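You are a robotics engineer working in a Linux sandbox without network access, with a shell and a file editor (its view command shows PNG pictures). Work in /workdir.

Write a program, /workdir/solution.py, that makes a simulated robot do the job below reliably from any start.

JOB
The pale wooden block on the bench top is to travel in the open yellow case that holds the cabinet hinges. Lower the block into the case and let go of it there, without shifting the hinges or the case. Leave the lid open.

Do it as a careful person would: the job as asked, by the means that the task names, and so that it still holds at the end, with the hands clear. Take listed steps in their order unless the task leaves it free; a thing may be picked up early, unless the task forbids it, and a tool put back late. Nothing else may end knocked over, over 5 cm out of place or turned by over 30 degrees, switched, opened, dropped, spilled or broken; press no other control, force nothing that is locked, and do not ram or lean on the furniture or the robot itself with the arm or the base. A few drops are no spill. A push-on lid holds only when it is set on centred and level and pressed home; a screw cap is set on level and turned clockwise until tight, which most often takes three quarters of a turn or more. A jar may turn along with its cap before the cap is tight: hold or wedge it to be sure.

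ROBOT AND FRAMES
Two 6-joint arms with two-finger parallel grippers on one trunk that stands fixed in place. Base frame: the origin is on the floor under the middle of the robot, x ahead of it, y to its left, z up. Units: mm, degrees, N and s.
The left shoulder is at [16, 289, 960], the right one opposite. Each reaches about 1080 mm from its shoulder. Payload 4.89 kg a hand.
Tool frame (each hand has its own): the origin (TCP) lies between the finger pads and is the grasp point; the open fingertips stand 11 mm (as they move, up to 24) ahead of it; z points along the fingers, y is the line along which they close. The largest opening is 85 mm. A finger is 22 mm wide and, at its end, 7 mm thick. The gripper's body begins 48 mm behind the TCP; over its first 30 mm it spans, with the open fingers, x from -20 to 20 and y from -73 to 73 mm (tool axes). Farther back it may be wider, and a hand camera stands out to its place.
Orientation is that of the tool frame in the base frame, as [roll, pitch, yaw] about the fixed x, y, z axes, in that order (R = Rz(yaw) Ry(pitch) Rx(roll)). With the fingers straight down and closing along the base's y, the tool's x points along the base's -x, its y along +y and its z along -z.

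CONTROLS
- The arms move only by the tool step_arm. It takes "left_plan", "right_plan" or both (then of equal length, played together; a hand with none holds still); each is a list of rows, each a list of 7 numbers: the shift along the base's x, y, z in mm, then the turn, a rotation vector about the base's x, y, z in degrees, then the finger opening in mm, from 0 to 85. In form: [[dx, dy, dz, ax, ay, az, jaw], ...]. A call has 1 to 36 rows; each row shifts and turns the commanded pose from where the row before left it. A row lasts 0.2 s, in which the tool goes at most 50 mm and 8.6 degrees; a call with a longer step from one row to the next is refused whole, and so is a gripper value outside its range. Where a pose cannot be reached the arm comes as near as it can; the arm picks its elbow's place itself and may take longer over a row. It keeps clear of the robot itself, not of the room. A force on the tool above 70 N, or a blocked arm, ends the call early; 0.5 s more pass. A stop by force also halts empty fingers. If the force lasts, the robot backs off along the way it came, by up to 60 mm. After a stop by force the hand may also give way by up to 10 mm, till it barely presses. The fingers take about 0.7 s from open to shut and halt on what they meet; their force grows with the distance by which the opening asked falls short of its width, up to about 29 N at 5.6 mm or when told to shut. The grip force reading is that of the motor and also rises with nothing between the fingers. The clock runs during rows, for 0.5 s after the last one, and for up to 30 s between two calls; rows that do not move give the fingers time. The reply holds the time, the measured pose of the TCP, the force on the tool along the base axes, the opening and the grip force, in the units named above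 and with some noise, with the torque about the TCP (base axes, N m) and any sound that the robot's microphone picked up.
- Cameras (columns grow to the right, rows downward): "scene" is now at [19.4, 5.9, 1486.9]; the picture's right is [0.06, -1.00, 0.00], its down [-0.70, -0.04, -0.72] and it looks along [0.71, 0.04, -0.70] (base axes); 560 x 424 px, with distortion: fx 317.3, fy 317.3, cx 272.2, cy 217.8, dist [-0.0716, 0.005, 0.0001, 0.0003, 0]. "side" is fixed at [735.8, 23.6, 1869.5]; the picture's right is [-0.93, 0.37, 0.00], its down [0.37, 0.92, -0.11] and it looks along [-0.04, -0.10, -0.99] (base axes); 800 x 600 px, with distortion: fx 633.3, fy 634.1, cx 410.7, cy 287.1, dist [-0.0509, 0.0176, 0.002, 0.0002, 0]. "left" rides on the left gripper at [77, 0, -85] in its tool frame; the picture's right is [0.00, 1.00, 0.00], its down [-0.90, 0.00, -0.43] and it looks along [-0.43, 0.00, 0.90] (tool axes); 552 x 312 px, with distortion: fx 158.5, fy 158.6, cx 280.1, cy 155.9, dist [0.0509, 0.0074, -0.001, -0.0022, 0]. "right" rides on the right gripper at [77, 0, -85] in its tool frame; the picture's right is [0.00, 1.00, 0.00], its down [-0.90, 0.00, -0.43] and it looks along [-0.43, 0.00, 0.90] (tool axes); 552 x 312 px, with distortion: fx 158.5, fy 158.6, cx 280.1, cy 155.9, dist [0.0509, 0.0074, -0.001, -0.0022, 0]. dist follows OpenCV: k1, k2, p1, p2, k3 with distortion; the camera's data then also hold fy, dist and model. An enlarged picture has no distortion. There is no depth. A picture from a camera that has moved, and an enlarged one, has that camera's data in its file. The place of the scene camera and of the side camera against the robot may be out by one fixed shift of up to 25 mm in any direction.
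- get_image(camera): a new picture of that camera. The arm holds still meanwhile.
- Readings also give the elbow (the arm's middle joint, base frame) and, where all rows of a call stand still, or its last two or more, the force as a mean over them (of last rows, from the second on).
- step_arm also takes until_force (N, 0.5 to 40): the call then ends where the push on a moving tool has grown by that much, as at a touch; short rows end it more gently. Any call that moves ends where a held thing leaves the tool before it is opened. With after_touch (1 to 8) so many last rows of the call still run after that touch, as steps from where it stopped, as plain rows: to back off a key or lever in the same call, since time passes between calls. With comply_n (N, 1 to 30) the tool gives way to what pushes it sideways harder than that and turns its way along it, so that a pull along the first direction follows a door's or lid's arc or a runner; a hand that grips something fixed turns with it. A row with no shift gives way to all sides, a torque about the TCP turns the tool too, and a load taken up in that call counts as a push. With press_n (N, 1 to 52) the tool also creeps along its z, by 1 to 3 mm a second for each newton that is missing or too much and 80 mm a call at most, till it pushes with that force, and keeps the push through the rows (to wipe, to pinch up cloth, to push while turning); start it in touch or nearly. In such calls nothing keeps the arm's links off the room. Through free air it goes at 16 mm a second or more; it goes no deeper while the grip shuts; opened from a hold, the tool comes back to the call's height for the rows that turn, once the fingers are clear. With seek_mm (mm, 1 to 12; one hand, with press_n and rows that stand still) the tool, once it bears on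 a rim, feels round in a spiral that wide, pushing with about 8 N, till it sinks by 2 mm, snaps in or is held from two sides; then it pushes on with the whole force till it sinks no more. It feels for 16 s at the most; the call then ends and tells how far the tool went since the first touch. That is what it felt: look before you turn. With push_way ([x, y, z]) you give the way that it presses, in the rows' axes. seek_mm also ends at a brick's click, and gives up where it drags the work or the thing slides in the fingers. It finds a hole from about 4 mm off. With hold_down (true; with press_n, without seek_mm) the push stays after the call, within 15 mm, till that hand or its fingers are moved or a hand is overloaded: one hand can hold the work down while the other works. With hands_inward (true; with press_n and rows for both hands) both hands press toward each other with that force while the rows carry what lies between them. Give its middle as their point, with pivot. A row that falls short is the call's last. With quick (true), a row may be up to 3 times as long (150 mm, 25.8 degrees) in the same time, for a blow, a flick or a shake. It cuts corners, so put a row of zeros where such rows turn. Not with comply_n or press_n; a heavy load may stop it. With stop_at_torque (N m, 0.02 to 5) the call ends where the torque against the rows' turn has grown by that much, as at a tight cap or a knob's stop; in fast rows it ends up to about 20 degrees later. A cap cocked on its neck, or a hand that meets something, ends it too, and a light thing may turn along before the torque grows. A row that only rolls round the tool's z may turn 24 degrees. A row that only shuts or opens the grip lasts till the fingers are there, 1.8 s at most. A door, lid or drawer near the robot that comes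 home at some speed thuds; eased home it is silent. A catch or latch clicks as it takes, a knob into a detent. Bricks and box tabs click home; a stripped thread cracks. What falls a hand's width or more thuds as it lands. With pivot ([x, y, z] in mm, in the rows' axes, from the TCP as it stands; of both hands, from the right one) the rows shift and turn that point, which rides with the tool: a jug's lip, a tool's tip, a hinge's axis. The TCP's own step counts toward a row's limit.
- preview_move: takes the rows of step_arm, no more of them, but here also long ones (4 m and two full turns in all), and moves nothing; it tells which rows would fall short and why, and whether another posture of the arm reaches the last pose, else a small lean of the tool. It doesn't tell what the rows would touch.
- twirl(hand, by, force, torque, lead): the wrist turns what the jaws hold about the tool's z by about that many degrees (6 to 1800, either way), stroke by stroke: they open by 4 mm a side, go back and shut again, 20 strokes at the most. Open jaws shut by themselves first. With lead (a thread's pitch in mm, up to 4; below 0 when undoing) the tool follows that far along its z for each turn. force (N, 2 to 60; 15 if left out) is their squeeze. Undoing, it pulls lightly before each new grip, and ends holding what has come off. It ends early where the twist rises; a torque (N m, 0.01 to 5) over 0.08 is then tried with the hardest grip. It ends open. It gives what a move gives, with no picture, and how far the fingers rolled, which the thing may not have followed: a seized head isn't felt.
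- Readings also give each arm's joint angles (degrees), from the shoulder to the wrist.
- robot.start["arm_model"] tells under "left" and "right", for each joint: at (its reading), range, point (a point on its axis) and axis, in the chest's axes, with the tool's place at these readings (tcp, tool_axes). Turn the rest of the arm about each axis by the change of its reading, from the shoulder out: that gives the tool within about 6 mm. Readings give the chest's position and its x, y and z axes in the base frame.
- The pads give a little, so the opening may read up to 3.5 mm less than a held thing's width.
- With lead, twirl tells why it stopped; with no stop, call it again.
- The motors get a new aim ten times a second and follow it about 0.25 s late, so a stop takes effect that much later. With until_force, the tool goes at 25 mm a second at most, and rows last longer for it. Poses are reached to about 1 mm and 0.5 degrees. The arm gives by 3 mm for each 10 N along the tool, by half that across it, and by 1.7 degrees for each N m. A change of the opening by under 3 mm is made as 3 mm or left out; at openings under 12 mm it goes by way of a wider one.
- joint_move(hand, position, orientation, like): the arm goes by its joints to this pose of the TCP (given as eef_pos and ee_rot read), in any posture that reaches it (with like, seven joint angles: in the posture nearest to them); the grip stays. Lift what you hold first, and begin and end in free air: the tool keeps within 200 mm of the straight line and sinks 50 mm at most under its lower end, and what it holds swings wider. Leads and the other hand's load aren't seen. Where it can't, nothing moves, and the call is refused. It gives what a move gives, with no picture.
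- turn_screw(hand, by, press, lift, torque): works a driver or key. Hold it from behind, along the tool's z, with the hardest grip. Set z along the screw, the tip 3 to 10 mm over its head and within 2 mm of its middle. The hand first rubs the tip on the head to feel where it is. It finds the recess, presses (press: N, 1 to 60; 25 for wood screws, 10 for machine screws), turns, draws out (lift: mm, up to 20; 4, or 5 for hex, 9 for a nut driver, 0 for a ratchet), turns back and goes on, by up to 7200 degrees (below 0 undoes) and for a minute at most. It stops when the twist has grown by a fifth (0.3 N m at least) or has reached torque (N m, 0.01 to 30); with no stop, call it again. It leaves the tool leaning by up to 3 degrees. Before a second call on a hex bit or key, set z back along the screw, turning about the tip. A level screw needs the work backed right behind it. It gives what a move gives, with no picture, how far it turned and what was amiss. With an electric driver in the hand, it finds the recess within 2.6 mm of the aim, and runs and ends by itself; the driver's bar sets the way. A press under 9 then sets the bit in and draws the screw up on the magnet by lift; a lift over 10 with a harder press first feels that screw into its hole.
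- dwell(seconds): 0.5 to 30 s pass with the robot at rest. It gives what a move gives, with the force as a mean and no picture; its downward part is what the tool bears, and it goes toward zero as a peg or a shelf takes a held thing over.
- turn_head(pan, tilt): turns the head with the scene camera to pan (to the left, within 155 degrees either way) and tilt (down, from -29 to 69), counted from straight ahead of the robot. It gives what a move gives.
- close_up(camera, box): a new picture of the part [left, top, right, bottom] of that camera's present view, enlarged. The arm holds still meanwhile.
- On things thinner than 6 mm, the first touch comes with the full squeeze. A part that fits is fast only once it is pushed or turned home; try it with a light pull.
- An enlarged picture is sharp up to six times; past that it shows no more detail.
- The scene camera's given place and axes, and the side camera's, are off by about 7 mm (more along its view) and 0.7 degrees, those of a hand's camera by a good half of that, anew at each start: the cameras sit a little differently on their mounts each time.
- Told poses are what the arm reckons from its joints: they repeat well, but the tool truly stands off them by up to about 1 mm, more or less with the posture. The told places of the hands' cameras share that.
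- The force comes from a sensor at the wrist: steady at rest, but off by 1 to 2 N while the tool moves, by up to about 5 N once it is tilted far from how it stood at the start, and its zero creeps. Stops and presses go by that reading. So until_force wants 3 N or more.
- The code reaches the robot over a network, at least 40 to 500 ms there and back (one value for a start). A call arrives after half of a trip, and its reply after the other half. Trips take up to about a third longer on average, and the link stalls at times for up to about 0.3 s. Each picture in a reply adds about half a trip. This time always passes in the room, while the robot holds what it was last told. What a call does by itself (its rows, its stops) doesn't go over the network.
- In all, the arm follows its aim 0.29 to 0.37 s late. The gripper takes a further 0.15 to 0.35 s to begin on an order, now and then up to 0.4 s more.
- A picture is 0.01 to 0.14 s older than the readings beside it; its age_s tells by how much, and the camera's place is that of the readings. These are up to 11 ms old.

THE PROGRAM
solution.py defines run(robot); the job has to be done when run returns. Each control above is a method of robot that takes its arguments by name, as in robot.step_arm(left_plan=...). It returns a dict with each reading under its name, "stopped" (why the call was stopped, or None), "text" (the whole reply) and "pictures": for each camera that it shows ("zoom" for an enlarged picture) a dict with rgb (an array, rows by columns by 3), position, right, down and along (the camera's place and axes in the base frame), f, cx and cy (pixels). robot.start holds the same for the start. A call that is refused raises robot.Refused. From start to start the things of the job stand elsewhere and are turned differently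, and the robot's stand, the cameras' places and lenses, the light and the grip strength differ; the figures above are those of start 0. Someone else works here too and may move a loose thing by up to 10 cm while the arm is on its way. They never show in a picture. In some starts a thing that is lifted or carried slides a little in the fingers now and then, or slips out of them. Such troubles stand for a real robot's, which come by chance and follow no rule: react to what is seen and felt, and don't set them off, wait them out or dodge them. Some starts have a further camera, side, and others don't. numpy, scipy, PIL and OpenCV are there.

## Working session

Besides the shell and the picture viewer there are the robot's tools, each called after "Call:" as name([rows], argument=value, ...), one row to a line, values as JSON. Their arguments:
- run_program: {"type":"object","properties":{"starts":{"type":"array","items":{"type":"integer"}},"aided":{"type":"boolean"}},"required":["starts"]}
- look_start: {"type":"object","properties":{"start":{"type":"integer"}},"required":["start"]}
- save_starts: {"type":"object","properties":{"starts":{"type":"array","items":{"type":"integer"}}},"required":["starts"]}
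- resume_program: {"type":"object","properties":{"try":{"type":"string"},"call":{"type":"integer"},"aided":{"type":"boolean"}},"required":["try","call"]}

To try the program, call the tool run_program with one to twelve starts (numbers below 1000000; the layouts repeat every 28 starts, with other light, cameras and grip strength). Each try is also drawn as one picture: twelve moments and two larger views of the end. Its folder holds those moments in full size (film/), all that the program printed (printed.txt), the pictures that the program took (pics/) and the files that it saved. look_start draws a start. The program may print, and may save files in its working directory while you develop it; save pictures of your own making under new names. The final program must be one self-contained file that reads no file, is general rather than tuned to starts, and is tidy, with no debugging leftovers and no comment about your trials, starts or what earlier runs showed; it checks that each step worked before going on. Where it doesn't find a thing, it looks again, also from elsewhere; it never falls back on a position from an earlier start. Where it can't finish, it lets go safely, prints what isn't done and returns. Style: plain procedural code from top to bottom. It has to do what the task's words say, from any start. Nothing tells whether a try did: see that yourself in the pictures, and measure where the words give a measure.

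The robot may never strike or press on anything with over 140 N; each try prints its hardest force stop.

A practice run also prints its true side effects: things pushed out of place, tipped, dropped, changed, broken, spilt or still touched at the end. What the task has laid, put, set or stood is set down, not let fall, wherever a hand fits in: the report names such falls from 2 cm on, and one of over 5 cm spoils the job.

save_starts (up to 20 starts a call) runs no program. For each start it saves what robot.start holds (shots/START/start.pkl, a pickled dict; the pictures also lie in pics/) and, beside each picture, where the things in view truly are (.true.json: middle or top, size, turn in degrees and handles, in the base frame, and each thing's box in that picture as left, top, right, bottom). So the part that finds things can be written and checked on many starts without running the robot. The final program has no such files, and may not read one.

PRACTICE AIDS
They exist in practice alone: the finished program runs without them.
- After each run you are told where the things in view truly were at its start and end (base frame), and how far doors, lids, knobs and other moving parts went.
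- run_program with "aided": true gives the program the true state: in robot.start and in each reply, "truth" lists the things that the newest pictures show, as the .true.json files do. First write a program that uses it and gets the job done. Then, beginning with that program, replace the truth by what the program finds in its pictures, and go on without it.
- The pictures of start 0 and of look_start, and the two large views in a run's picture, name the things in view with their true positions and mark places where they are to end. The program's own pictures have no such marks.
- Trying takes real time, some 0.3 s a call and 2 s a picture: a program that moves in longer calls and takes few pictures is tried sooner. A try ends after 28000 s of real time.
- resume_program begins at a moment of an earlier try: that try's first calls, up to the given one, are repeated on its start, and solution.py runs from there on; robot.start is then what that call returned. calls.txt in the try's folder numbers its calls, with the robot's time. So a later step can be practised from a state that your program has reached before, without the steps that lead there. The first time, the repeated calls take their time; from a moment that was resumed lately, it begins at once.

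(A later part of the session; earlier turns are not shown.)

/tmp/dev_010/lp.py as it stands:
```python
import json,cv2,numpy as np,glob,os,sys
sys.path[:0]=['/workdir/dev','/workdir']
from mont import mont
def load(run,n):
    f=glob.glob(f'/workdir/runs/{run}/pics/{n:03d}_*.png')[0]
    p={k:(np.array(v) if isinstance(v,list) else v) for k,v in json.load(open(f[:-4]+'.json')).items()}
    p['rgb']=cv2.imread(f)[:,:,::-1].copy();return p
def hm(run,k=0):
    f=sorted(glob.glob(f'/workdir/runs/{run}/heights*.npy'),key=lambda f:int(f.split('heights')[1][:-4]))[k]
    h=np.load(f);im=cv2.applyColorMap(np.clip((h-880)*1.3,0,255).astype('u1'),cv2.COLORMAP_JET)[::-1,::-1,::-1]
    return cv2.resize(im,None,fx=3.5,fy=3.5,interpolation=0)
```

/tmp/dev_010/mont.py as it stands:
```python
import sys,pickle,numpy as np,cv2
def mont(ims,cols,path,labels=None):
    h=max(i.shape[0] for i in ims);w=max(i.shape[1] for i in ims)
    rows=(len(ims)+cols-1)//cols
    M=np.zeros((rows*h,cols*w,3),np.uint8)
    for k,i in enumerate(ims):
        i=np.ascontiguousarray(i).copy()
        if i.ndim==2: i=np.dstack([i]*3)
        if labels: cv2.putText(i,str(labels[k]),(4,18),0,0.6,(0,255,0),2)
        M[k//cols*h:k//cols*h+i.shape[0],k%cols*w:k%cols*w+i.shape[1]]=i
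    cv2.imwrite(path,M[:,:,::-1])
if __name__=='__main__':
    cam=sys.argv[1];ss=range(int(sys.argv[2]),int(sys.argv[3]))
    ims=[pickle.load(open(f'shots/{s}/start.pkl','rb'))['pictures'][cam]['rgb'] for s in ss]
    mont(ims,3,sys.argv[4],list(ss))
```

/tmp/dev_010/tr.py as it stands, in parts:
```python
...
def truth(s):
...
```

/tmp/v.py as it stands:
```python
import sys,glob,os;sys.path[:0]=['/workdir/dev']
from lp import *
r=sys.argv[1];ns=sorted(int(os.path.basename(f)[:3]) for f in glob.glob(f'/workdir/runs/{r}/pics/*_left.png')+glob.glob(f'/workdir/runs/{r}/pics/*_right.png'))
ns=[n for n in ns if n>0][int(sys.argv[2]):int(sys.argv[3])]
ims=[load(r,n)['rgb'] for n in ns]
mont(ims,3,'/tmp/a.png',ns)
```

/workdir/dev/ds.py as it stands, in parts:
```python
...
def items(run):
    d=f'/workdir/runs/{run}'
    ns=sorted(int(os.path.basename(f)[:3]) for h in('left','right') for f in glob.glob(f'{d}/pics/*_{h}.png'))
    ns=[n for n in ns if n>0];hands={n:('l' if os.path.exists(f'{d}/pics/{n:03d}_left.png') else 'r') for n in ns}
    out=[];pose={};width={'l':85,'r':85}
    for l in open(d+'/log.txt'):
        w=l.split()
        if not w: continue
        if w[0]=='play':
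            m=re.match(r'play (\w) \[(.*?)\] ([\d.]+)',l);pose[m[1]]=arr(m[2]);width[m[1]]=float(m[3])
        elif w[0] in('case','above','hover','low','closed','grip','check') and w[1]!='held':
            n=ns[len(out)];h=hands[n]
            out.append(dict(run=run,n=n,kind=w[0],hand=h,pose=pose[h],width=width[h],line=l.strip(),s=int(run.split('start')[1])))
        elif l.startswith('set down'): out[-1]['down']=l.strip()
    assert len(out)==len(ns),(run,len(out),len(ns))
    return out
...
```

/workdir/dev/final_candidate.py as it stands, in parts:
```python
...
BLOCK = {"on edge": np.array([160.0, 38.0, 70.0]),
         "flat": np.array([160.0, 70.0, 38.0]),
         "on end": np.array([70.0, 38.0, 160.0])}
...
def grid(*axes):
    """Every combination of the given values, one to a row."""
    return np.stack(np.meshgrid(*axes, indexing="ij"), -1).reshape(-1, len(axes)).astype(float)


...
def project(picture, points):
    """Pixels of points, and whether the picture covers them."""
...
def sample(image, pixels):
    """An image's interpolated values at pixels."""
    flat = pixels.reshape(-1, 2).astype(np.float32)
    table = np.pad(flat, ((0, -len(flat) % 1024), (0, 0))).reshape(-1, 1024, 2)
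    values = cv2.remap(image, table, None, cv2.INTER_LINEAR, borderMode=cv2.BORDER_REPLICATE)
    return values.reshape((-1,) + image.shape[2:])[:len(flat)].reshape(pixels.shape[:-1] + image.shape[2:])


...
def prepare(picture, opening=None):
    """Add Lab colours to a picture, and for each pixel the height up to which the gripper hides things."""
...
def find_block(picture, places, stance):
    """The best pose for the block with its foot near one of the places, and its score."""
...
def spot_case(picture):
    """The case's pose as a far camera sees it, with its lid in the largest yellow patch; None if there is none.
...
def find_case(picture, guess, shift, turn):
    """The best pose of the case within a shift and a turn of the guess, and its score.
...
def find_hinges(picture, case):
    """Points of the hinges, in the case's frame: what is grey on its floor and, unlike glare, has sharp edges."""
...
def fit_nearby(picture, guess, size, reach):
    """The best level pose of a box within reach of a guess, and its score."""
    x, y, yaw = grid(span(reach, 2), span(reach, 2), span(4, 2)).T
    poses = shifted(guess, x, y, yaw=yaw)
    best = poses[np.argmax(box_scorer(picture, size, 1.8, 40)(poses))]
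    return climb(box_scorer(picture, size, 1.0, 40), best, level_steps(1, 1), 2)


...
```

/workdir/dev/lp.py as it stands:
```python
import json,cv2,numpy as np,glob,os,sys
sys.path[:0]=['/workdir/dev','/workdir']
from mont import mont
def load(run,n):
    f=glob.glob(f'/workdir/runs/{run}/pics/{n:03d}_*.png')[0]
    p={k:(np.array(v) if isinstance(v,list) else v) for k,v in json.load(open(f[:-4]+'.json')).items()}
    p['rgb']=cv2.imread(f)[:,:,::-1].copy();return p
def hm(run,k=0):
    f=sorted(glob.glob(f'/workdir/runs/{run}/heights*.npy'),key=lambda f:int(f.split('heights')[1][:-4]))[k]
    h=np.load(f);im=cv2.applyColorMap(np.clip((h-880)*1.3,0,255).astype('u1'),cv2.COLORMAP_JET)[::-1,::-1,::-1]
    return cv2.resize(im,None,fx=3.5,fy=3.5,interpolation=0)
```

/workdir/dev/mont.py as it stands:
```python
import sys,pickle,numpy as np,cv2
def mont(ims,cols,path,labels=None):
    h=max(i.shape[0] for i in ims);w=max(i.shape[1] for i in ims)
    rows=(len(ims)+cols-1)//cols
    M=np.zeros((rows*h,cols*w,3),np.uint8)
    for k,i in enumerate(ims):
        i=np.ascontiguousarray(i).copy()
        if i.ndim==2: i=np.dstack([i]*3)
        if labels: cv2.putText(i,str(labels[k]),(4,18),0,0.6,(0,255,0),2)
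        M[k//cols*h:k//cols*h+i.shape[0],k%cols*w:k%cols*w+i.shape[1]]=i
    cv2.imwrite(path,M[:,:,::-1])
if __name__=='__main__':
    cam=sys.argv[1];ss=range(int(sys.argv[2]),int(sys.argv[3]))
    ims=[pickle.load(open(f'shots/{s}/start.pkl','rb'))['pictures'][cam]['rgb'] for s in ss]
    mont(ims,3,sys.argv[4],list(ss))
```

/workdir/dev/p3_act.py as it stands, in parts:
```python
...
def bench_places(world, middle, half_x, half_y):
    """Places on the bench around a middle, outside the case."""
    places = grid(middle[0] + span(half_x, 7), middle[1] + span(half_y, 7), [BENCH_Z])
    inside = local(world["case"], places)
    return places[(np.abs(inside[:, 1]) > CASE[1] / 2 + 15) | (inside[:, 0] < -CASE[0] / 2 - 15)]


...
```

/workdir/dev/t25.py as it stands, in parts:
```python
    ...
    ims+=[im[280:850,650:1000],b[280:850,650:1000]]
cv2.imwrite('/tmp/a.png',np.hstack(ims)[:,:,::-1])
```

Call:
run_program(starts=[2800,2801,2804,2808,2809,2811,2813,2814,2815,2816,2817,2818])

```text
start 2800: the program ran to its end; ended at 79 s after 35 calls; force stops 0; side effects: none; picture: runs/016_start2800/film.png
truly, at the start (base frame, mm): cleat block middle [765.0, 166.0, 915.0], turned 68.0 degrees; hinge case top [910.0, -175.0, 885.0], turned -90.0 degrees; vise handle middle [595.0, 450.0, 942.0], turned to 0.0 degrees (shut 0.0, open 2700.0)
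truly, at the end (base frame, mm): cleat block middle [854.0, -204.0, 920.0], turned 90.0 degrees; hinge case top [910.0, -175.0, 885.0], turned -90.0 degrees; vise handle middle [595.0, 450.0, 942.0], turned to 0.0 degrees (shut 0.0, open 2700.0)
truly, parts that move: vise handle turns from 0 (shut) to 2700 (open) degrees: 0 at the start, 0 to 0 on the way, 0 at the end; hinge case right latch turns from 0 (shut) to 60 (open) degrees: 60 at the start, 60 to 60 on the way, 60 at the end; hinge case lid turns from 0 (shut) to 100 (open) degrees: 100 at the start, 100 to 100 on the way, 100 at the end; hinge case left latch turns from 0 (shut) to 60 (open) degrees: 60 at the start, 60 to 60 on the way, 60 at the end; nailer safety nose slides from 0 (shut) to 5 (open) mm: -0 at the start, -0 to -0 on the way, -0 at the end; palm sander switch turns from -24 (shut) to 24 (open) degrees: -24 at the start, -24 to -24 on the way, -24 at the end; vise jaw slides from 0 (shut) to 45 (open) mm: 0 at the start, 0 to 0 on the way, 0 at the end; sander pad turns from 0 (shut) to 360 (open) degrees: 0 at the start, 0 to 0 on the way, 0 at the end
Done: the block is in the case, beside the hinges.

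start 2801: the program ran to its end; ended at 55 s after 28 calls; force stops 0; side effects: none; picture: runs/016_start2801/film.png
truly, at the start (base frame, mm): cleat block middle [697.0, 85.0, 915.0], turned 5.0 degrees; hinge case top [812.0, -200.0, 885.0], turned -90.0 degrees; hinge case right latch middle [656.0, -313.0, 930.0], turned to 60.0 degrees (shut 0.0, open 60.0); hinge case left latch middle [656.0, -87.0, 930.0], turned to 60.0 degrees (shut 0.0, open 60.0); vise handle middle [545.0, 500.0, 942.0], turned to 0.0 degrees (shut 0.0, open 2700.0); palm sander switch middle [900.0, 200.0, 961.0], turned to -24.0 degrees (shut -24.0, open 24.0); vise jaw middle [678.0, 500.0, 953.0], slid to 0.0 (shut 0.0, open 45.0); battery pack middle [950.0, 200.0, 1020.0], turned -90.0 degrees
truly, at the end (base frame, mm): cleat block middle [763.0, -171.0, 920.0], turned 89.0 degrees; hinge case top [812.0, -200.0, 885.0], turned -90.0 degrees; vise handle middle [545.0, 500.0, 942.0], turned to 0.0 degrees (shut 0.0, open 2700.0); vise jaw middle [678.0, 500.0, 953.0], slid to 0.0 (shut 0.0, open 45.0)
truly, parts that move: hinge case right latch turns from 0 (shut) to 60 (open) degrees: 60 at the start, 60 to 60 on the way, 60 at the end; hinge case left latch turns from 0 (shut) to 60 (open) degrees: 60 at the start, 60 to 60 on the way, 60 at the end; vise handle turns from 0 (shut) to 2700 (open) degrees: 0 at the start, 0 to 0 on the way, 0 at the end; palm sander switch turns from -24 (shut) to 24 (open) degrees: -24 at the start, -24 to -24 on the way, -24 at the end; vise jaw slides from 0 (shut) to 45 (open) mm: 0 at the start, 0 to 0 on the way, 0 at the end; hinge case lid turns from 0 (shut) to 100 (open) degrees: 100 at the start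, 100 to 100 on the way, 100 at the end; sander pad turns from 0 (shut) to 360 (open) degrees: 0 at the start, 0 to 0 on the way, 0 at the end
Done: the block is in the case, beside the hinges.

start 2804: the program ran to its end; ended at 58 s after 28 calls; force stops 0; side effects: none; picture: runs/016_start2804/film.png
truly, at the start (base frame, mm): cleat block middle [736.0, 294.0, 915.0], turned -56.0 degrees; hinge case top [860.0, -11.0, 885.0], turned -90.0 degrees; hinge case right latch middle [704.0, -124.0, 930.0], turned to 60.0 degrees (shut 0.0, open 60.0); vise handle middle [545.0, 550.0, 942.0], turned to 0.0 degrees (shut 0.0, open 2700.0); vise jaw middle [678.0, 550.0, 953.0], slid to 0.0 (shut 0.0, open 45.0); hinge case left latch middle [704.0, 102.0, 930.0], turned to 60.0 degrees (shut 0.0, open 60.0)
truly, at the end (base frame, mm): cleat block middle [804.0, 7.0, 920.0], turned 90.0 degrees; hinge case top [860.0, -11.0, 885.0], turned -90.0 degrees; vise handle middle [545.0, 550.0, 942.0], turned to 0.0 degrees (shut 0.0, open 2700.0); vise jaw middle [678.0, 550.0, 953.0], slid to 0.0 (shut 0.0, open 45.0)
truly, parts that move: hinge case right latch turns from 0 (shut) to 60 (open) degrees: 60 at the start, 60 to 60 on the way, 60 at the end; vise handle turns from 0 (shut) to 2700 (open) degrees: 0 at the start, 0 to 0 on the way, 0 at the end; vise jaw slides from 0 (shut) to 45 (open) mm: 0 at the start, 0 to 0 on the way, 0 at the end; hinge case left latch turns from 0 (shut) to 60 (open) degrees: 60 at the start, 60 to 60 on the way, 60 at the end; hinge case lid turns from 0 (shut) to 100 (open) degrees: 100 at the start, 100 to 100 on the way, 100 at the end; palm sander switch turns from -24 (shut) to 24 (open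) degrees: -24 at the start, -24 to -24 on the way, -24 at the end; sander pad turns from 0 (shut) to 360 (open) degrees: 0 at the start, 0 to 0 on the way, 0 at the end
Done: the block is in the case, beside the hinges.

start 2808: the program ran to its end; ended at 57 s after 28 calls; force stops 0; side effects: none; picture: runs/016_start2808/film.png
truly, at the start (base frame, mm): cleat block middle [783.0, 254.0, 915.0], turned -142.0 degrees; hinge case top [910.0, -38.0, 885.0], turned -90.0 degrees; vise handle middle [595.0, 500.0, 942.0], turned to 0.0 degrees (shut 0.0, open 2700.0); vise jaw middle [728.0, 500.0, 953.0], slid to 0.0 (shut 0.0, open 45.0); hinge case left latch middle [754.0, 75.0, 930.0], turned to 60.0 degrees (shut 0.0, open 60.0)
truly, at the end (base frame, mm): cleat block middle [861.0, -6.0, 920.0], turned -91.0 degrees; hinge case top [910.0, -38.0, 885.0], turned -90.0 degrees; vise handle middle [595.0, 500.0, 942.0], turned to 0.0 degrees (shut 0.0, open 2700.0)
truly, parts that move: vise handle turns from 0 (shut) to 2700 (open) degrees: 0 at the start, 0 to 0 on the way, 0 at the end; vise jaw slides from 0 (shut) to 45 (open) mm: 0 at the start, 0 to 0 on the way, 0 at the end; hinge case left latch turns from 0 (shut) to 60 (open) degrees: 60 at the start, 60 to 60 on the way, 60 at the end; hinge case lid turns from 0 (shut) to 100 (open) degrees: 100 at the start, 100 to 100 on the way, 100 at the end; palm sander switch turns from -24 (shut) to 24 (open) degrees: -24 at the start, -24 to -24 on the way, -24 at the end; hinge case right latch turns from 0 (shut) to 60 (open) degrees: 60 at the start, 60 to 60 on the way, 60 at the end; sander pad turns from 0 (shut) to 360 (open) degrees: 0 at the start, 0 to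 0 on the way, 0 at the end
Done: the block is in the case, beside the hinges.

start 2809: the program ran to its end; ended at 60 s after 28 calls; force stops 0; side effects: none; picture: runs/016_start2809/film.png
truly, at the start (base frame, mm): cleat block middle [763.0, 401.0, 915.0], turned 163.0 degrees; hinge case top [805.0, -150.0, 885.0], turned -90.0 degrees; hinge case left latch middle [649.0, -37.0, 930.0], turned to 60.0 degrees (shut 0.0, open 60.0); hinge case right latch middle [649.0, -263.0, 930.0], turned to 60.0 degrees (shut 0.0, open 60.0); vise handle middle [545.0, 550.0, 942.0], turned to 0.0 degrees (shut 0.0, open 2700.0); vise jaw middle [678.0, 550.0, 953.0], slid to 0.0 (shut 0.0, open 45.0); palm sander switch middle [893.0, 250.0, 961.0], turned to -24.0 degrees (shut -24.0, open 24.0)
truly, at the end (base frame, mm): cleat block middle [758.0, -120.0, 920.0], turned -90.0 degrees; hinge case top [805.0, -150.0, 885.0], turned -90.0 degrees; vise handle middle [545.0, 550.0, 942.0], turned to 0.0 degrees (shut 0.0, open 2700.0); vise jaw middle [678.0, 550.0, 953.0], slid to 0.0 (shut 0.0, open 45.0)
truly, parts that move: hinge case left latch turns from 0 (shut) to 60 (open) degrees: 60 at the start, 60 to 60 on the way, 60 at the end; hinge case right latch turns from 0 (shut) to 60 (open) degrees: 60 at the start, 60 to 60 on the way, 60 at the end; vise handle turns from 0 (shut) to 2700 (open) degrees: 0 at the start, 0 to 0 on the way, 0 at the end; vise jaw slides from 0 (shut) to 45 (open) mm: 0 at the start, 0 to 0 on the way, 0 at the end; palm sander switch turns from -24 (shut) to 24 (open) degrees: -24 at the start, -24 to -24 on the way, -24 at the end; hinge case lid turns from 0 (shut) to 100 (open) degrees: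 100 at the start, 100 to 100 on the way, 100 at the end; sander pad turns from 0 (shut) to 360 (open) degrees: 0 at the start, 0 to 0 on the way, 0 at the end
Done: the block is in the case, beside the hinges.

start 2811: the program ran to its end; ended at 56 s after 28 calls; force stops 0; side effects: none; picture: runs/016_start2811/film.png
truly, at the start (base frame, mm): cleat block middle [729.0, 226.0, 915.0], turned 50.0 degrees; hinge case top [910.0, -69.0, 885.0], turned -90.0 degrees; vise handle middle [595.0, 450.0, 942.0], turned to 0.0 degrees (shut 0.0, open 2700.0); hinge case right latch middle [754.0, -182.0, 930.0], turned to 60.0 degrees (shut 0.0, open 60.0)
truly, at the end (base frame, mm): cleat block middle [861.0, -36.0, 920.0], turned 89.0 degrees; hinge case top [910.0, -69.0, 885.0], turned -90.0 degrees; vise handle middle [595.0, 450.0, 942.0], turned to 0.0 degrees (shut 0.0, open 2700.0)
truly, parts that move: vise handle turns from 0 (shut) to 2700 (open) degrees: 0 at the start, 0 to 0 on the way, 0 at the end; hinge case right latch turns from 0 (shut) to 60 (open) degrees: 60 at the start, 60 to 60 on the way, 60 at the end; hinge case left latch turns from 0 (shut) to 60 (open) degrees: 60 at the start, 60 to 60 on the way, 60 at the end; hinge case lid turns from 0 (shut) to 100 (open) degrees: 100 at the start, 100 to 100 on the way, 100 at the end; palm sander switch turns from -24 (shut) to 24 (open) degrees: -24 at the start, -24 to -24 on the way, -24 at the end; sander pad turns from 0 (shut) to 360 (open) degrees: 0 at the start, 0 to 0 on the way, 0 at the end; vise jaw slides from 0 (shut) to 45 (open) mm: 0 at the start, 0 to 0 on the way, 0 at the end
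Done: the block is in the case, beside the hinges.

start 2813: the program ran to its end; ended at 68 s after 29 calls; force stops 0; side effects: none; picture: runs/016_start2813/film.png
truly, at the start (base frame, mm): cleat block middle [793.0, 164.0, 915.0], turned 69.0 degrees; hinge case top [910.0, -102.0, 885.0], turned -90.0 degrees
truly, at the end (base frame, mm): cleat block middle [861.0, -64.0, 920.0], turned 89.0 degrees; hinge case top [910.0, -102.0, 885.0], turned -90.0 degrees; vise handle middle [595.0, 500.0, 942.0], turned to 0.0 degrees (shut 0.0, open 2700.0)
truly, parts that move: vise handle turns from 0 (shut) to 2700 (open) degrees: 0 at the start, 0 to 0 on the way, 0 at the end; hinge case left latch turns from 0 (shut) to 60 (open) degrees: 60 at the start, 60 to 60 on the way, 60 at the end; hinge case lid turns from 0 (shut) to 100 (open) degrees: 100 at the start, 100 to 100 on the way, 100 at the end; hinge case right latch turns from 0 (shut) to 60 (open) degrees: 60 at the start, 60 to 60 on the way, 60 at the end; sander pad turns from 0 (shut) to 360 (open) degrees: 0 at the start, 0 to 0 on the way, 0 at the end; vise jaw slides from 0 (shut) to 45 (open) mm: 0 at the start, 0 to 0 on the way, 0 at the end
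Done: the block is in the case, beside the hinges.

start 2814: the program ran to its end; ended at 71 s after 29 calls; force stops 0; side effects: none; picture: runs/016_start2814/film.png
truly, at the start (base frame, mm): cleat block middle [658.0, 179.0, 915.0], turned 163.0 degrees; hinge case top [860.0, -78.0, 885.0], turned -90.0 degrees; vise handle middle [545.0, 450.0, 942.0], turned to 0.0 degrees (shut 0.0, open 2700.0); hinge case right latch middle [704.0, -191.0, 930.0], turned to 60.0 degrees (shut 0.0, open 60.0); vise jaw middle [678.0, 450.0, 953.0], slid to 0.0 (shut 0.0, open 45.0); hinge case left latch middle [704.0, 35.0, 930.0], turned to 60.0 degrees (shut 0.0, open 60.0)
truly, at the end (base frame, mm): cleat block middle [805.0, -50.0, 920.0], turned -89.0 degrees; hinge case top [860.0, -78.0, 885.0], turned -90.0 degrees; vise handle middle [545.0, 450.0, 942.0], turned to 0.0 degrees (shut 0.0, open 2700.0); vise jaw middle [678.0, 450.0, 953.0], slid to 0.0 (shut 0.0, open 45.0)
truly, parts that move: vise handle turns from 0 (shut) to 2700 (open) degrees: 0 at the start, 0 to 0 on the way, 0 at the end; hinge case right latch turns from 0 (shut) to 60 (open) degrees: 60 at the start, 60 to 60 on the way, 60 at the end; vise jaw slides from 0 (shut) to 45 (open) mm: 0 at the start, 0 to 0 on the way, 0 at the end; hinge case left latch turns from 0 (shut) to 60 (open) degrees: 60 at the start, 60 to 60 on the way, 60 at the end; hinge case lid turns from 0 (shut) to 100 (open) degrees: 100 at the start, 100 to 100 on the way, 100 at the end; sander pad turns from 0 (shut) to 360 (open) degrees: 0 at the start, 0 to 0 on the way, 0 at the end
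Done: the block is in the case, beside the hinges.

start 2815: the program ran to its end; ended at 68 s after 29 calls; force stops 0; side effects: none; picture: runs/016_start2815/film.png
truly, at the start (base frame, mm): cleat block middle [702.0, 61.0, 915.0], turned -51.0 degrees; hinge case top [811.0, -250.0, 885.0], turned -90.0 degrees; hinge case right latch middle [655.0, -363.0, 930.0], turned to 60.0 degrees (shut 0.0, open 60.0); hinge case left latch middle [655.0, -137.0, 930.0], turned to 60.0 degrees (shut 0.0, open 60.0); hinge case middle [788.0, -250.0, 922.0], turned -90.0 degrees; vise handle middle [595.0, 450.0, 942.0], turned to 0.0 degrees (shut 0.0, open 2700.0)
truly, at the end (base frame, mm): cleat block middle [762.0, -218.0, 920.0], turned 90.0 degrees; hinge case top [811.0, -250.0, 885.0], turned -90.0 degrees; vise handle middle [595.0, 450.0, 942.0], turned to 0.0 degrees (shut 0.0, open 2700.0)
truly, parts that move: hinge case right latch turns from 0 (shut) to 60 (open) degrees: 60 at the start, 60 to 60 on the way, 60 at the end; hinge case left latch turns from 0 (shut) to 60 (open) degrees: 60 at the start, 60 to 60 on the way, 60 at the end; vise handle turns from 0 (shut) to 2700 (open) degrees: 0 at the start, 0 to 0 on the way, 0 at the end; hinge case lid turns from 0 (shut) to 100 (open) degrees: 100 at the start, 100 to 100 on the way, 100 at the end; sander pad turns from 0 (shut) to 360 (open) degrees: 0 at the start, 0 to 0 on the way, 0 at the end; palm sander switch turns from -24 (shut) to 24 (open) degrees: -24 at the start, -24 to -24 on the way, -24 at the end; vise jaw slides from 0 (shut) to 45 (open) mm: 0 at the start, 0 to 0 on the way, 0 at the end
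Done: the block is in the case, beside the hinges.

start 2816: the program ran to its end; ended at 66 s after 28 calls; force stops 0; side effects: none; picture: runs/016_start2816/film.png
truly, at the start (base frame, mm): cleat block middle [874.0, 286.0, 915.0], turned 49.0 degrees; hinge case top [910.0, -142.0, 885.0], turned -90.0 degrees; vise handle middle [595.0, 450.0, 942.0], turned to 0.0 degrees (shut 0.0, open 2700.0)
truly, at the end (base frame, mm): cleat block middle [862.0, -112.0, 920.0], turned -90.0 degrees; hinge case top [910.0, -142.0, 885.0], turned -90.0 degrees; vise handle middle [595.0, 450.0, 942.0], turned to 0.0 degrees (shut 0.0, open 2700.0)
truly, parts that move: vise handle turns from 0 (shut) to 2700 (open) degrees: 0 at the start, 0 to 0 on the way, 0 at the end; hinge case left latch turns from 0 (shut) to 60 (open) degrees: 60 at the start, 60 to 60 on the way, 60 at the end; hinge case lid turns from 0 (shut) to 100 (open) degrees: 100 at the start, 100 to 100 on the way, 100 at the end; hinge case right latch turns from 0 (shut) to 60 (open) degrees: 60 at the start, 60 to 60 on the way, 60 at the end; sander pad turns from 0 (shut) to 360 (open) degrees: 0 at the start, 0 to 0 on the way, 0 at the end; vise jaw slides from 0 (shut) to 45 (open) mm: 0 at the start, 0 to 0 on the way, 0 at the end; palm sander switch turns from -24 (shut) to 24 (open) degrees: -24 at the start, -24 to -24 on the way, -24 at the end
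Done: the block is in the case, beside the hinges.

start 2817: the program ran to its end; ended at 74 s after 30 calls; force stops 0; side effects: none; picture: runs/016_start2817/film.png
truly, at the start (base frame, mm): cleat block middle [1025.0, 243.0, 915.0], turned 10.0 degrees; hinge case top [960.0, -37.0, 885.0], turned -90.0 degrees
truly, at the end (base frame, mm): cleat block middle [911.0, -4.0, 920.0], turned -90.0 degrees; hinge case top [960.0, -37.0, 885.0], turned -90.0 degrees; vise handle middle [645.0, 550.0, 942.0], turned to 0.0 degrees (shut 0.0, open 2700.0)
truly, parts that move: vise handle turns from 0 (shut) to 2700 (open) degrees: 0 at the start, 0 to 0 on the way, 0 at the end; hinge case left latch turns from 0 (shut) to 60 (open) degrees: 60 at the start, 60 to 60 on the way, 60 at the end; hinge case lid turns from 0 (shut) to 100 (open) degrees: 100 at the start, 100 to 100 on the way, 100 at the end; palm sander switch turns from -24 (shut) to 24 (open) degrees: -24 at the start, -24 to -24 on the way, -24 at the end; hinge case right latch turns from 0 (shut) to 60 (open) degrees: 60 at the start, 60 to 60 on the way, 60 at the end; sander pad turns from 0 (shut) to 360 (open) degrees: 0 at the start, 0 to 0 on the way, 0 at the end; vise jaw slides from 0 (shut) to 45 (open) mm: 0 at the start, 0 to 0 on the way, 0 at the end
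Done: the block is in the case, beside the hinges.

start 2818: the program ran to its end; ended at 60 s after 28 calls; force stops 0; side effects: none; picture: runs/016_start2818/film.png
truly, at the start (base frame, mm): cleat block middle [855.0, 372.0, 915.0], turned -81.0 degrees; hinge case top [910.0, -72.0, 885.0], turned -90.0 degrees; hinge case right latch middle [754.0, -185.0, 930.0], turned to 60.0 degrees (shut 0.0, open 60.0); vise handle middle [595.0, 550.0, 942.0], turned to 0.0 degrees (shut 0.0, open 2700.0); vise jaw middle [728.0, 550.0, 953.0], slid to 0.0 (shut 0.0, open 45.0); hinge case left latch middle [754.0, 41.0, 930.0], turned to 60.0 degrees (shut 0.0, open 60.0)
truly, at the end (base frame, mm): cleat block middle [863.0, -43.0, 920.0], turned 90.0 degrees; hinge case top [910.0, -72.0, 885.0], turned -90.0 degrees; vise handle middle [595.0, 550.0, 942.0], turned to 0.0 degrees (shut 0.0, open 2700.0); vise jaw middle [728.0, 550.0, 953.0], slid to 0.0 (shut 0.0, open 45.0)
truly, parts that move: hinge case right latch turns from 0 (shut) to 60 (open) degrees: 60 at the start, 60 to 60 on the way, 60 at the end; vise handle turns from 0 (shut) to 2700 (open) degrees: 0 at the start, 0 to 0 on the way, 0 at the end; vise jaw slides from 0 (shut) to 45 (open) mm: 0 at the start, 0 to 0 on the way, 0 at the end; hinge case left latch turns from 0 (shut) to 60 (open) degrees: 60 at the start, 60 to 60 on the way, 60 at the end; hinge case lid turns from 0 (shut) to 100 (open) degrees: 100 at the start, 100 to 100 on the way, 100 at the end; palm sander switch turns from -24 (shut) to 24 (open) degrees: -24 at the start, -24 to -24 on the way, -24 at the end; sander pad turns from 0 (shut) to 360 (open) degrees: 0 at the start,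 0 to 0 on the way, 0 at the end
Done: the block is in the case, beside the hinges.
```

```bash
cd /workdir; cat runs/016_start2800/calls.txt | awk '{printf "%s:%s:%s  ",$1,$2,$4}'; echo; cat > dev/t27.py <<'E'
"""The case's floor seen from above, before and after, with the hinges' true start places marked."""
from t3 import *
from lp import *
import glob
tiles=[]
for d in sorted(glob.glob('runs/'+sys.argv[1])):
    run=os.path.basename(d);t=truth(int(run.split('start')[1])%28);cx,cy=t['case']['top'][:2]
    ns=sorted(int(os.path.basename(f)[:3]) for h in('left','right') for f in glob.glob(f'{d}/pics/*_{h}.png'));ns=[n for n in ns if n>0]
    xs,ys=cx+np.arange(100,-110,-1.4),cy+np.arange(170,-170,-1.4);pair=[]
    for n in (ns[0],ns[-1]):
        p=load(run,n);px,ok=project(p,grid(xs,ys,[893]));im=(sample(p['rgb'],px)*ok[:,None]).reshape(len(xs),len(ys),3).copy()
        for h in t['hinges']: cv2.circle(im,(int((cy+170-h['centre'][1])/1.4),int((cx+100-h['centre'][0])/1.4)),2,(255,0,0),-1)
        pair.append(im)
    im=np.vstack(pair);cv2.putText(im,run[9:],(3,14),0,0.5,(0,0,255),2);tiles.append(np.pad(im,((0,6),(0,4),(0,0))))
tiles+=[0*tiles[0]]*(-len(tiles)%6)
cv2.imwrite('/tmp/a.png',np.vstack([np.hstack(tiles[i:i+6]) for i in range(0,len(tiles),6)])[:,:,::-1])
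E
python3 dev/t27.py '016*'
```

```text
1:2.7:step_arm  2:5.4:step_arm  3:6.7:turn_head  4:6.8:get_image  5:7.1:close_up  6:7.3:close_up  7:12.4:step_arm  8:12.5:get_image  9:18.6:step_arm  10:22.3:step_arm  11:22.4:get_image  12:26.0:step_arm  13:26.2:get_image  14:29.9:step_arm  15:30.1:get_image  16:35.6:step_arm  17:40.6:step_arm  18:40.7:get_image  19:42.4:step_arm  20:46.4:step_arm  21:46.6:get_image  22:50.8:step_arm  23:53.3:step_arm  24:53.4:get_image  25:55.5:step_arm  26:59.9:step_arm  27:60.0:get_image  28:61.6:step_arm  29:68.2:step_arm  30:70.0:step_arm  31:70.2:get_image  32:72.0:step_arm  33:74.6:step_arm  34:74.7:get_image  35:79.0:step_arm  
```

View /tmp/a.png

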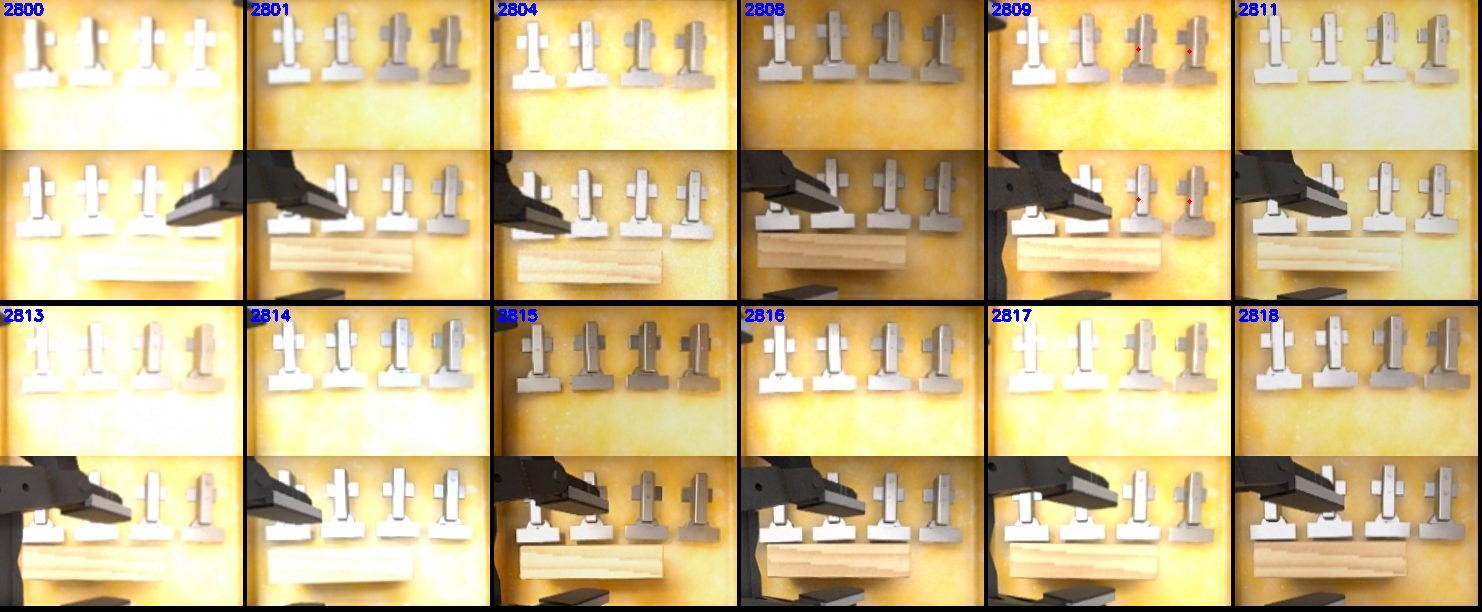

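View /workdir/runs/016_start2800/film.png

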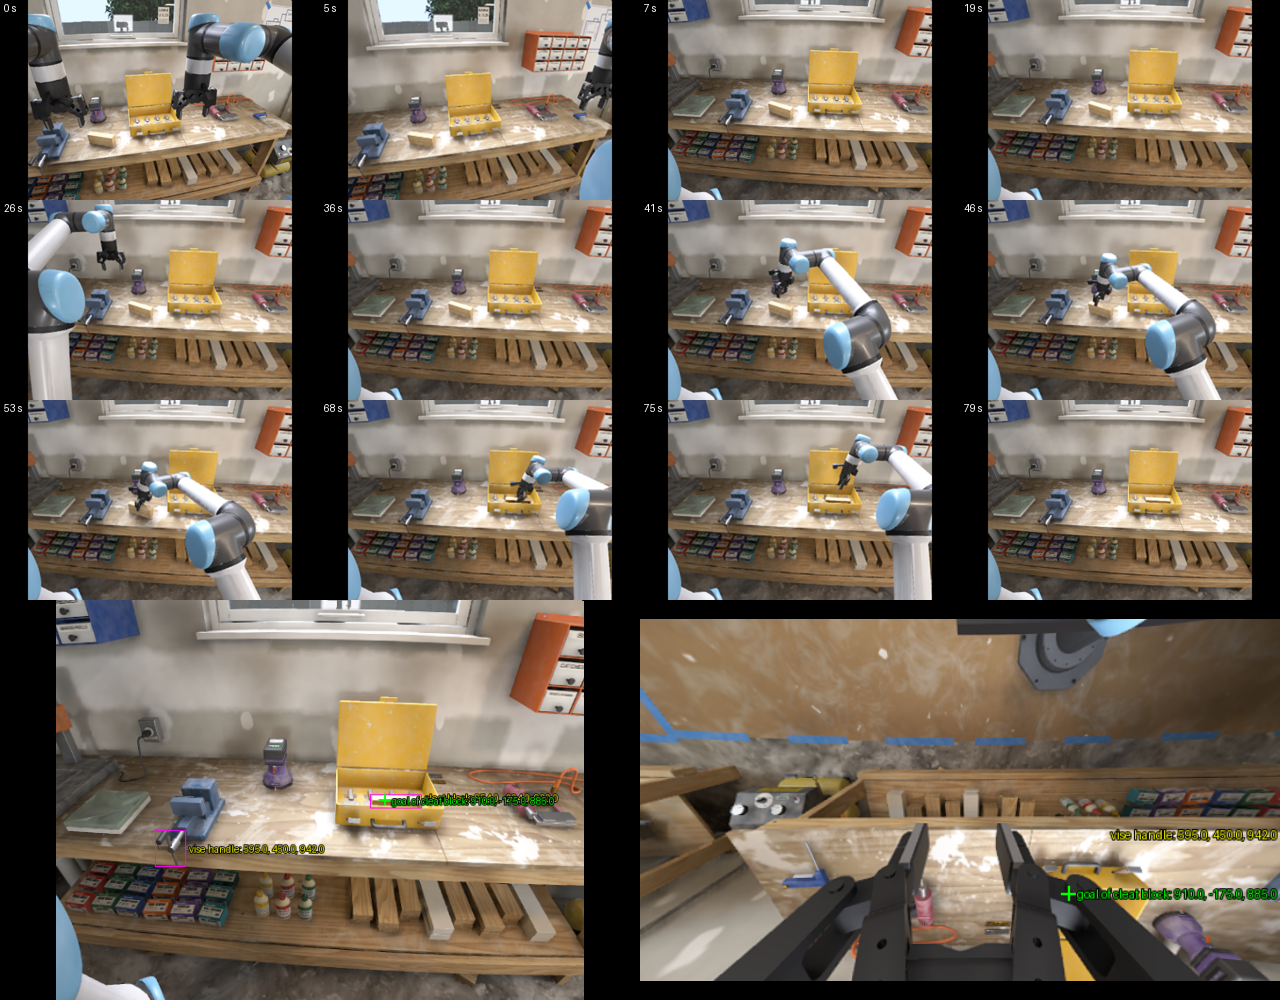

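```bash
cd /workdir; cat > dev/t28.py <<'E'
from t3 import *
from lp import *
import glob,solution
solution.note=lambda *a:None
for d in sorted(glob.glob('runs/'+sys.argv[1])):
    run=os.path.basename(d);t=truth(int(run.split('start')[1])%28);true=np.r_[t['case']['top'][:2],922.5,0,0,0];b=np.r_[t['block']['centre'],t['block']['yaw'],0,0]
    ns=sorted(int(os.path.basename(f)[:3]) for h in('left','right') for f in glob.glob(f'{d}/pics/*_{h}.png'));ns=[n for n in ns if n>0]
    sp=spot_case(prepare(load(run,5)));g=sp.copy();g[2]=922.5
    p=prepare(load(run,ns[0]),85);c,sc=find_case(p,g,104,30);H=find_hinges(p,c);w={'case':c}
    o=[run[9:],'case',(c-true)[:2].round(),round(sc,2),'hinges',len(H),np.sort(H[:,0])[15]]
    fits=[find_block(dict(q,position=q['position']+c[:3]-sp[:3]),bench_places(w,[870,0],260,640),'on edge') for q in (prepare(load(run,n)) for n in(6,7))]
    o+=['head',[(int(np.linalg.norm(f[0][:2]-b[:2])),round(f[1],2)) for f in fits]]
    for n in ns[1:-5]:
        q=prepare(load(run,n),85);f=find_block(q,bench_places(w,b,150,220),'on edge');o+=[n,(int(np.linalg.norm(f[0][:2]-b[:2])),round(f[1],2))]
    q=prepare(load(run,ns[-1]),46);P=[np.r_[true[0]-52,true[1]+s*30,920,90,0,0] for s in(1,-1)]
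    o+=['check',round(max(fit_nearby(q,e,BLOCK['on edge'],14)[1] for e in P),2)]
    print(*o)
E
OMP_NUM_THREADS=1 python3 dev/t28.py '016*'; python3 /tmp/v.py 016_start2800 0 12
```

```text
2800 case [2. 1.] 0.73 hinges 2005 -20.0 head [(6, 0.72), (608, 0.19)] 14 (234, 0.34) 17 (6, 0.39) 19 (6, 0.54) 23 (3, 0.82) check 0.44
2801 case [ 5. -1.] 0.83 hinges 3154 -22.0 head [(18, 0.7), (239, 0.5)] 13 (5, 0.77) 15 (4, 0.71) check 0.35
2804 case [-3.  2.] 0.8 hinges 3036 -20.0 head [(16, 0.73), (495, 0.34)] 13 (5, 0.69) 15 (5, 0.76) check 0.34
2808 case [6. 4.] 0.86 hinges 3130 -20.0 head [(4, 0.74), (847, 0.22)] 13 (9, 0.73) 15 (6, 0.84) check 0.46
2809 case [ 1. -6.] 0.81 hinges 3137 -20.0 head [(2, 0.61), (350, 0.36)] 13 (2, 0.79) 15 (2, 0.77) check 0.48
2811 case [7. 1.] 0.78 hinges 2760 -22.0 head [(6, 0.67), (169, 0.28)] 13 (4, 0.69) 15 (4, 0.73) check 0.4
2813 case [ 8. -6.] 0.48 hinges 1616 -24.0 head [(9, 0.66), (122, 0.32)] 13 (2, 0.71) 16 (2, 0.71) check 0.42
2814 case [ 8. -4.] 0.74 hinges 3230 -24.0 head [(3, 0.68), (454, 0.34)] 13 (4, 0.78) 15 (2, 0.75) check 0.57
2815 case [ 2. -3.] 0.77 hinges 2873 -20.0 head [(10, 0.59), (9, 0.63)] 13 (2, 0.77) 15 (3, 0.87) check 0.52
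2816 case [-0.  2.] 0.81 hinges 3178 -20.0 head [(17, 0.68), (510, 0.18)] 13 (3, 0.6) 16 (1, 0.67) check 0.45
2817 case [ 2. -1.] 0.76 hinges 2679 -22.0 head [(9, 0.82), (289, 0.22)] 13 (1, 0.73) 16 (3, 0.78) check 0.45
2818 case [ 4. -2.] 0.83 hinges 3172 -20.0 head [(15, 0.72), (326, 0.24)] 13 (8, 0.73) 16 (3, 0.84) check 0.44
```

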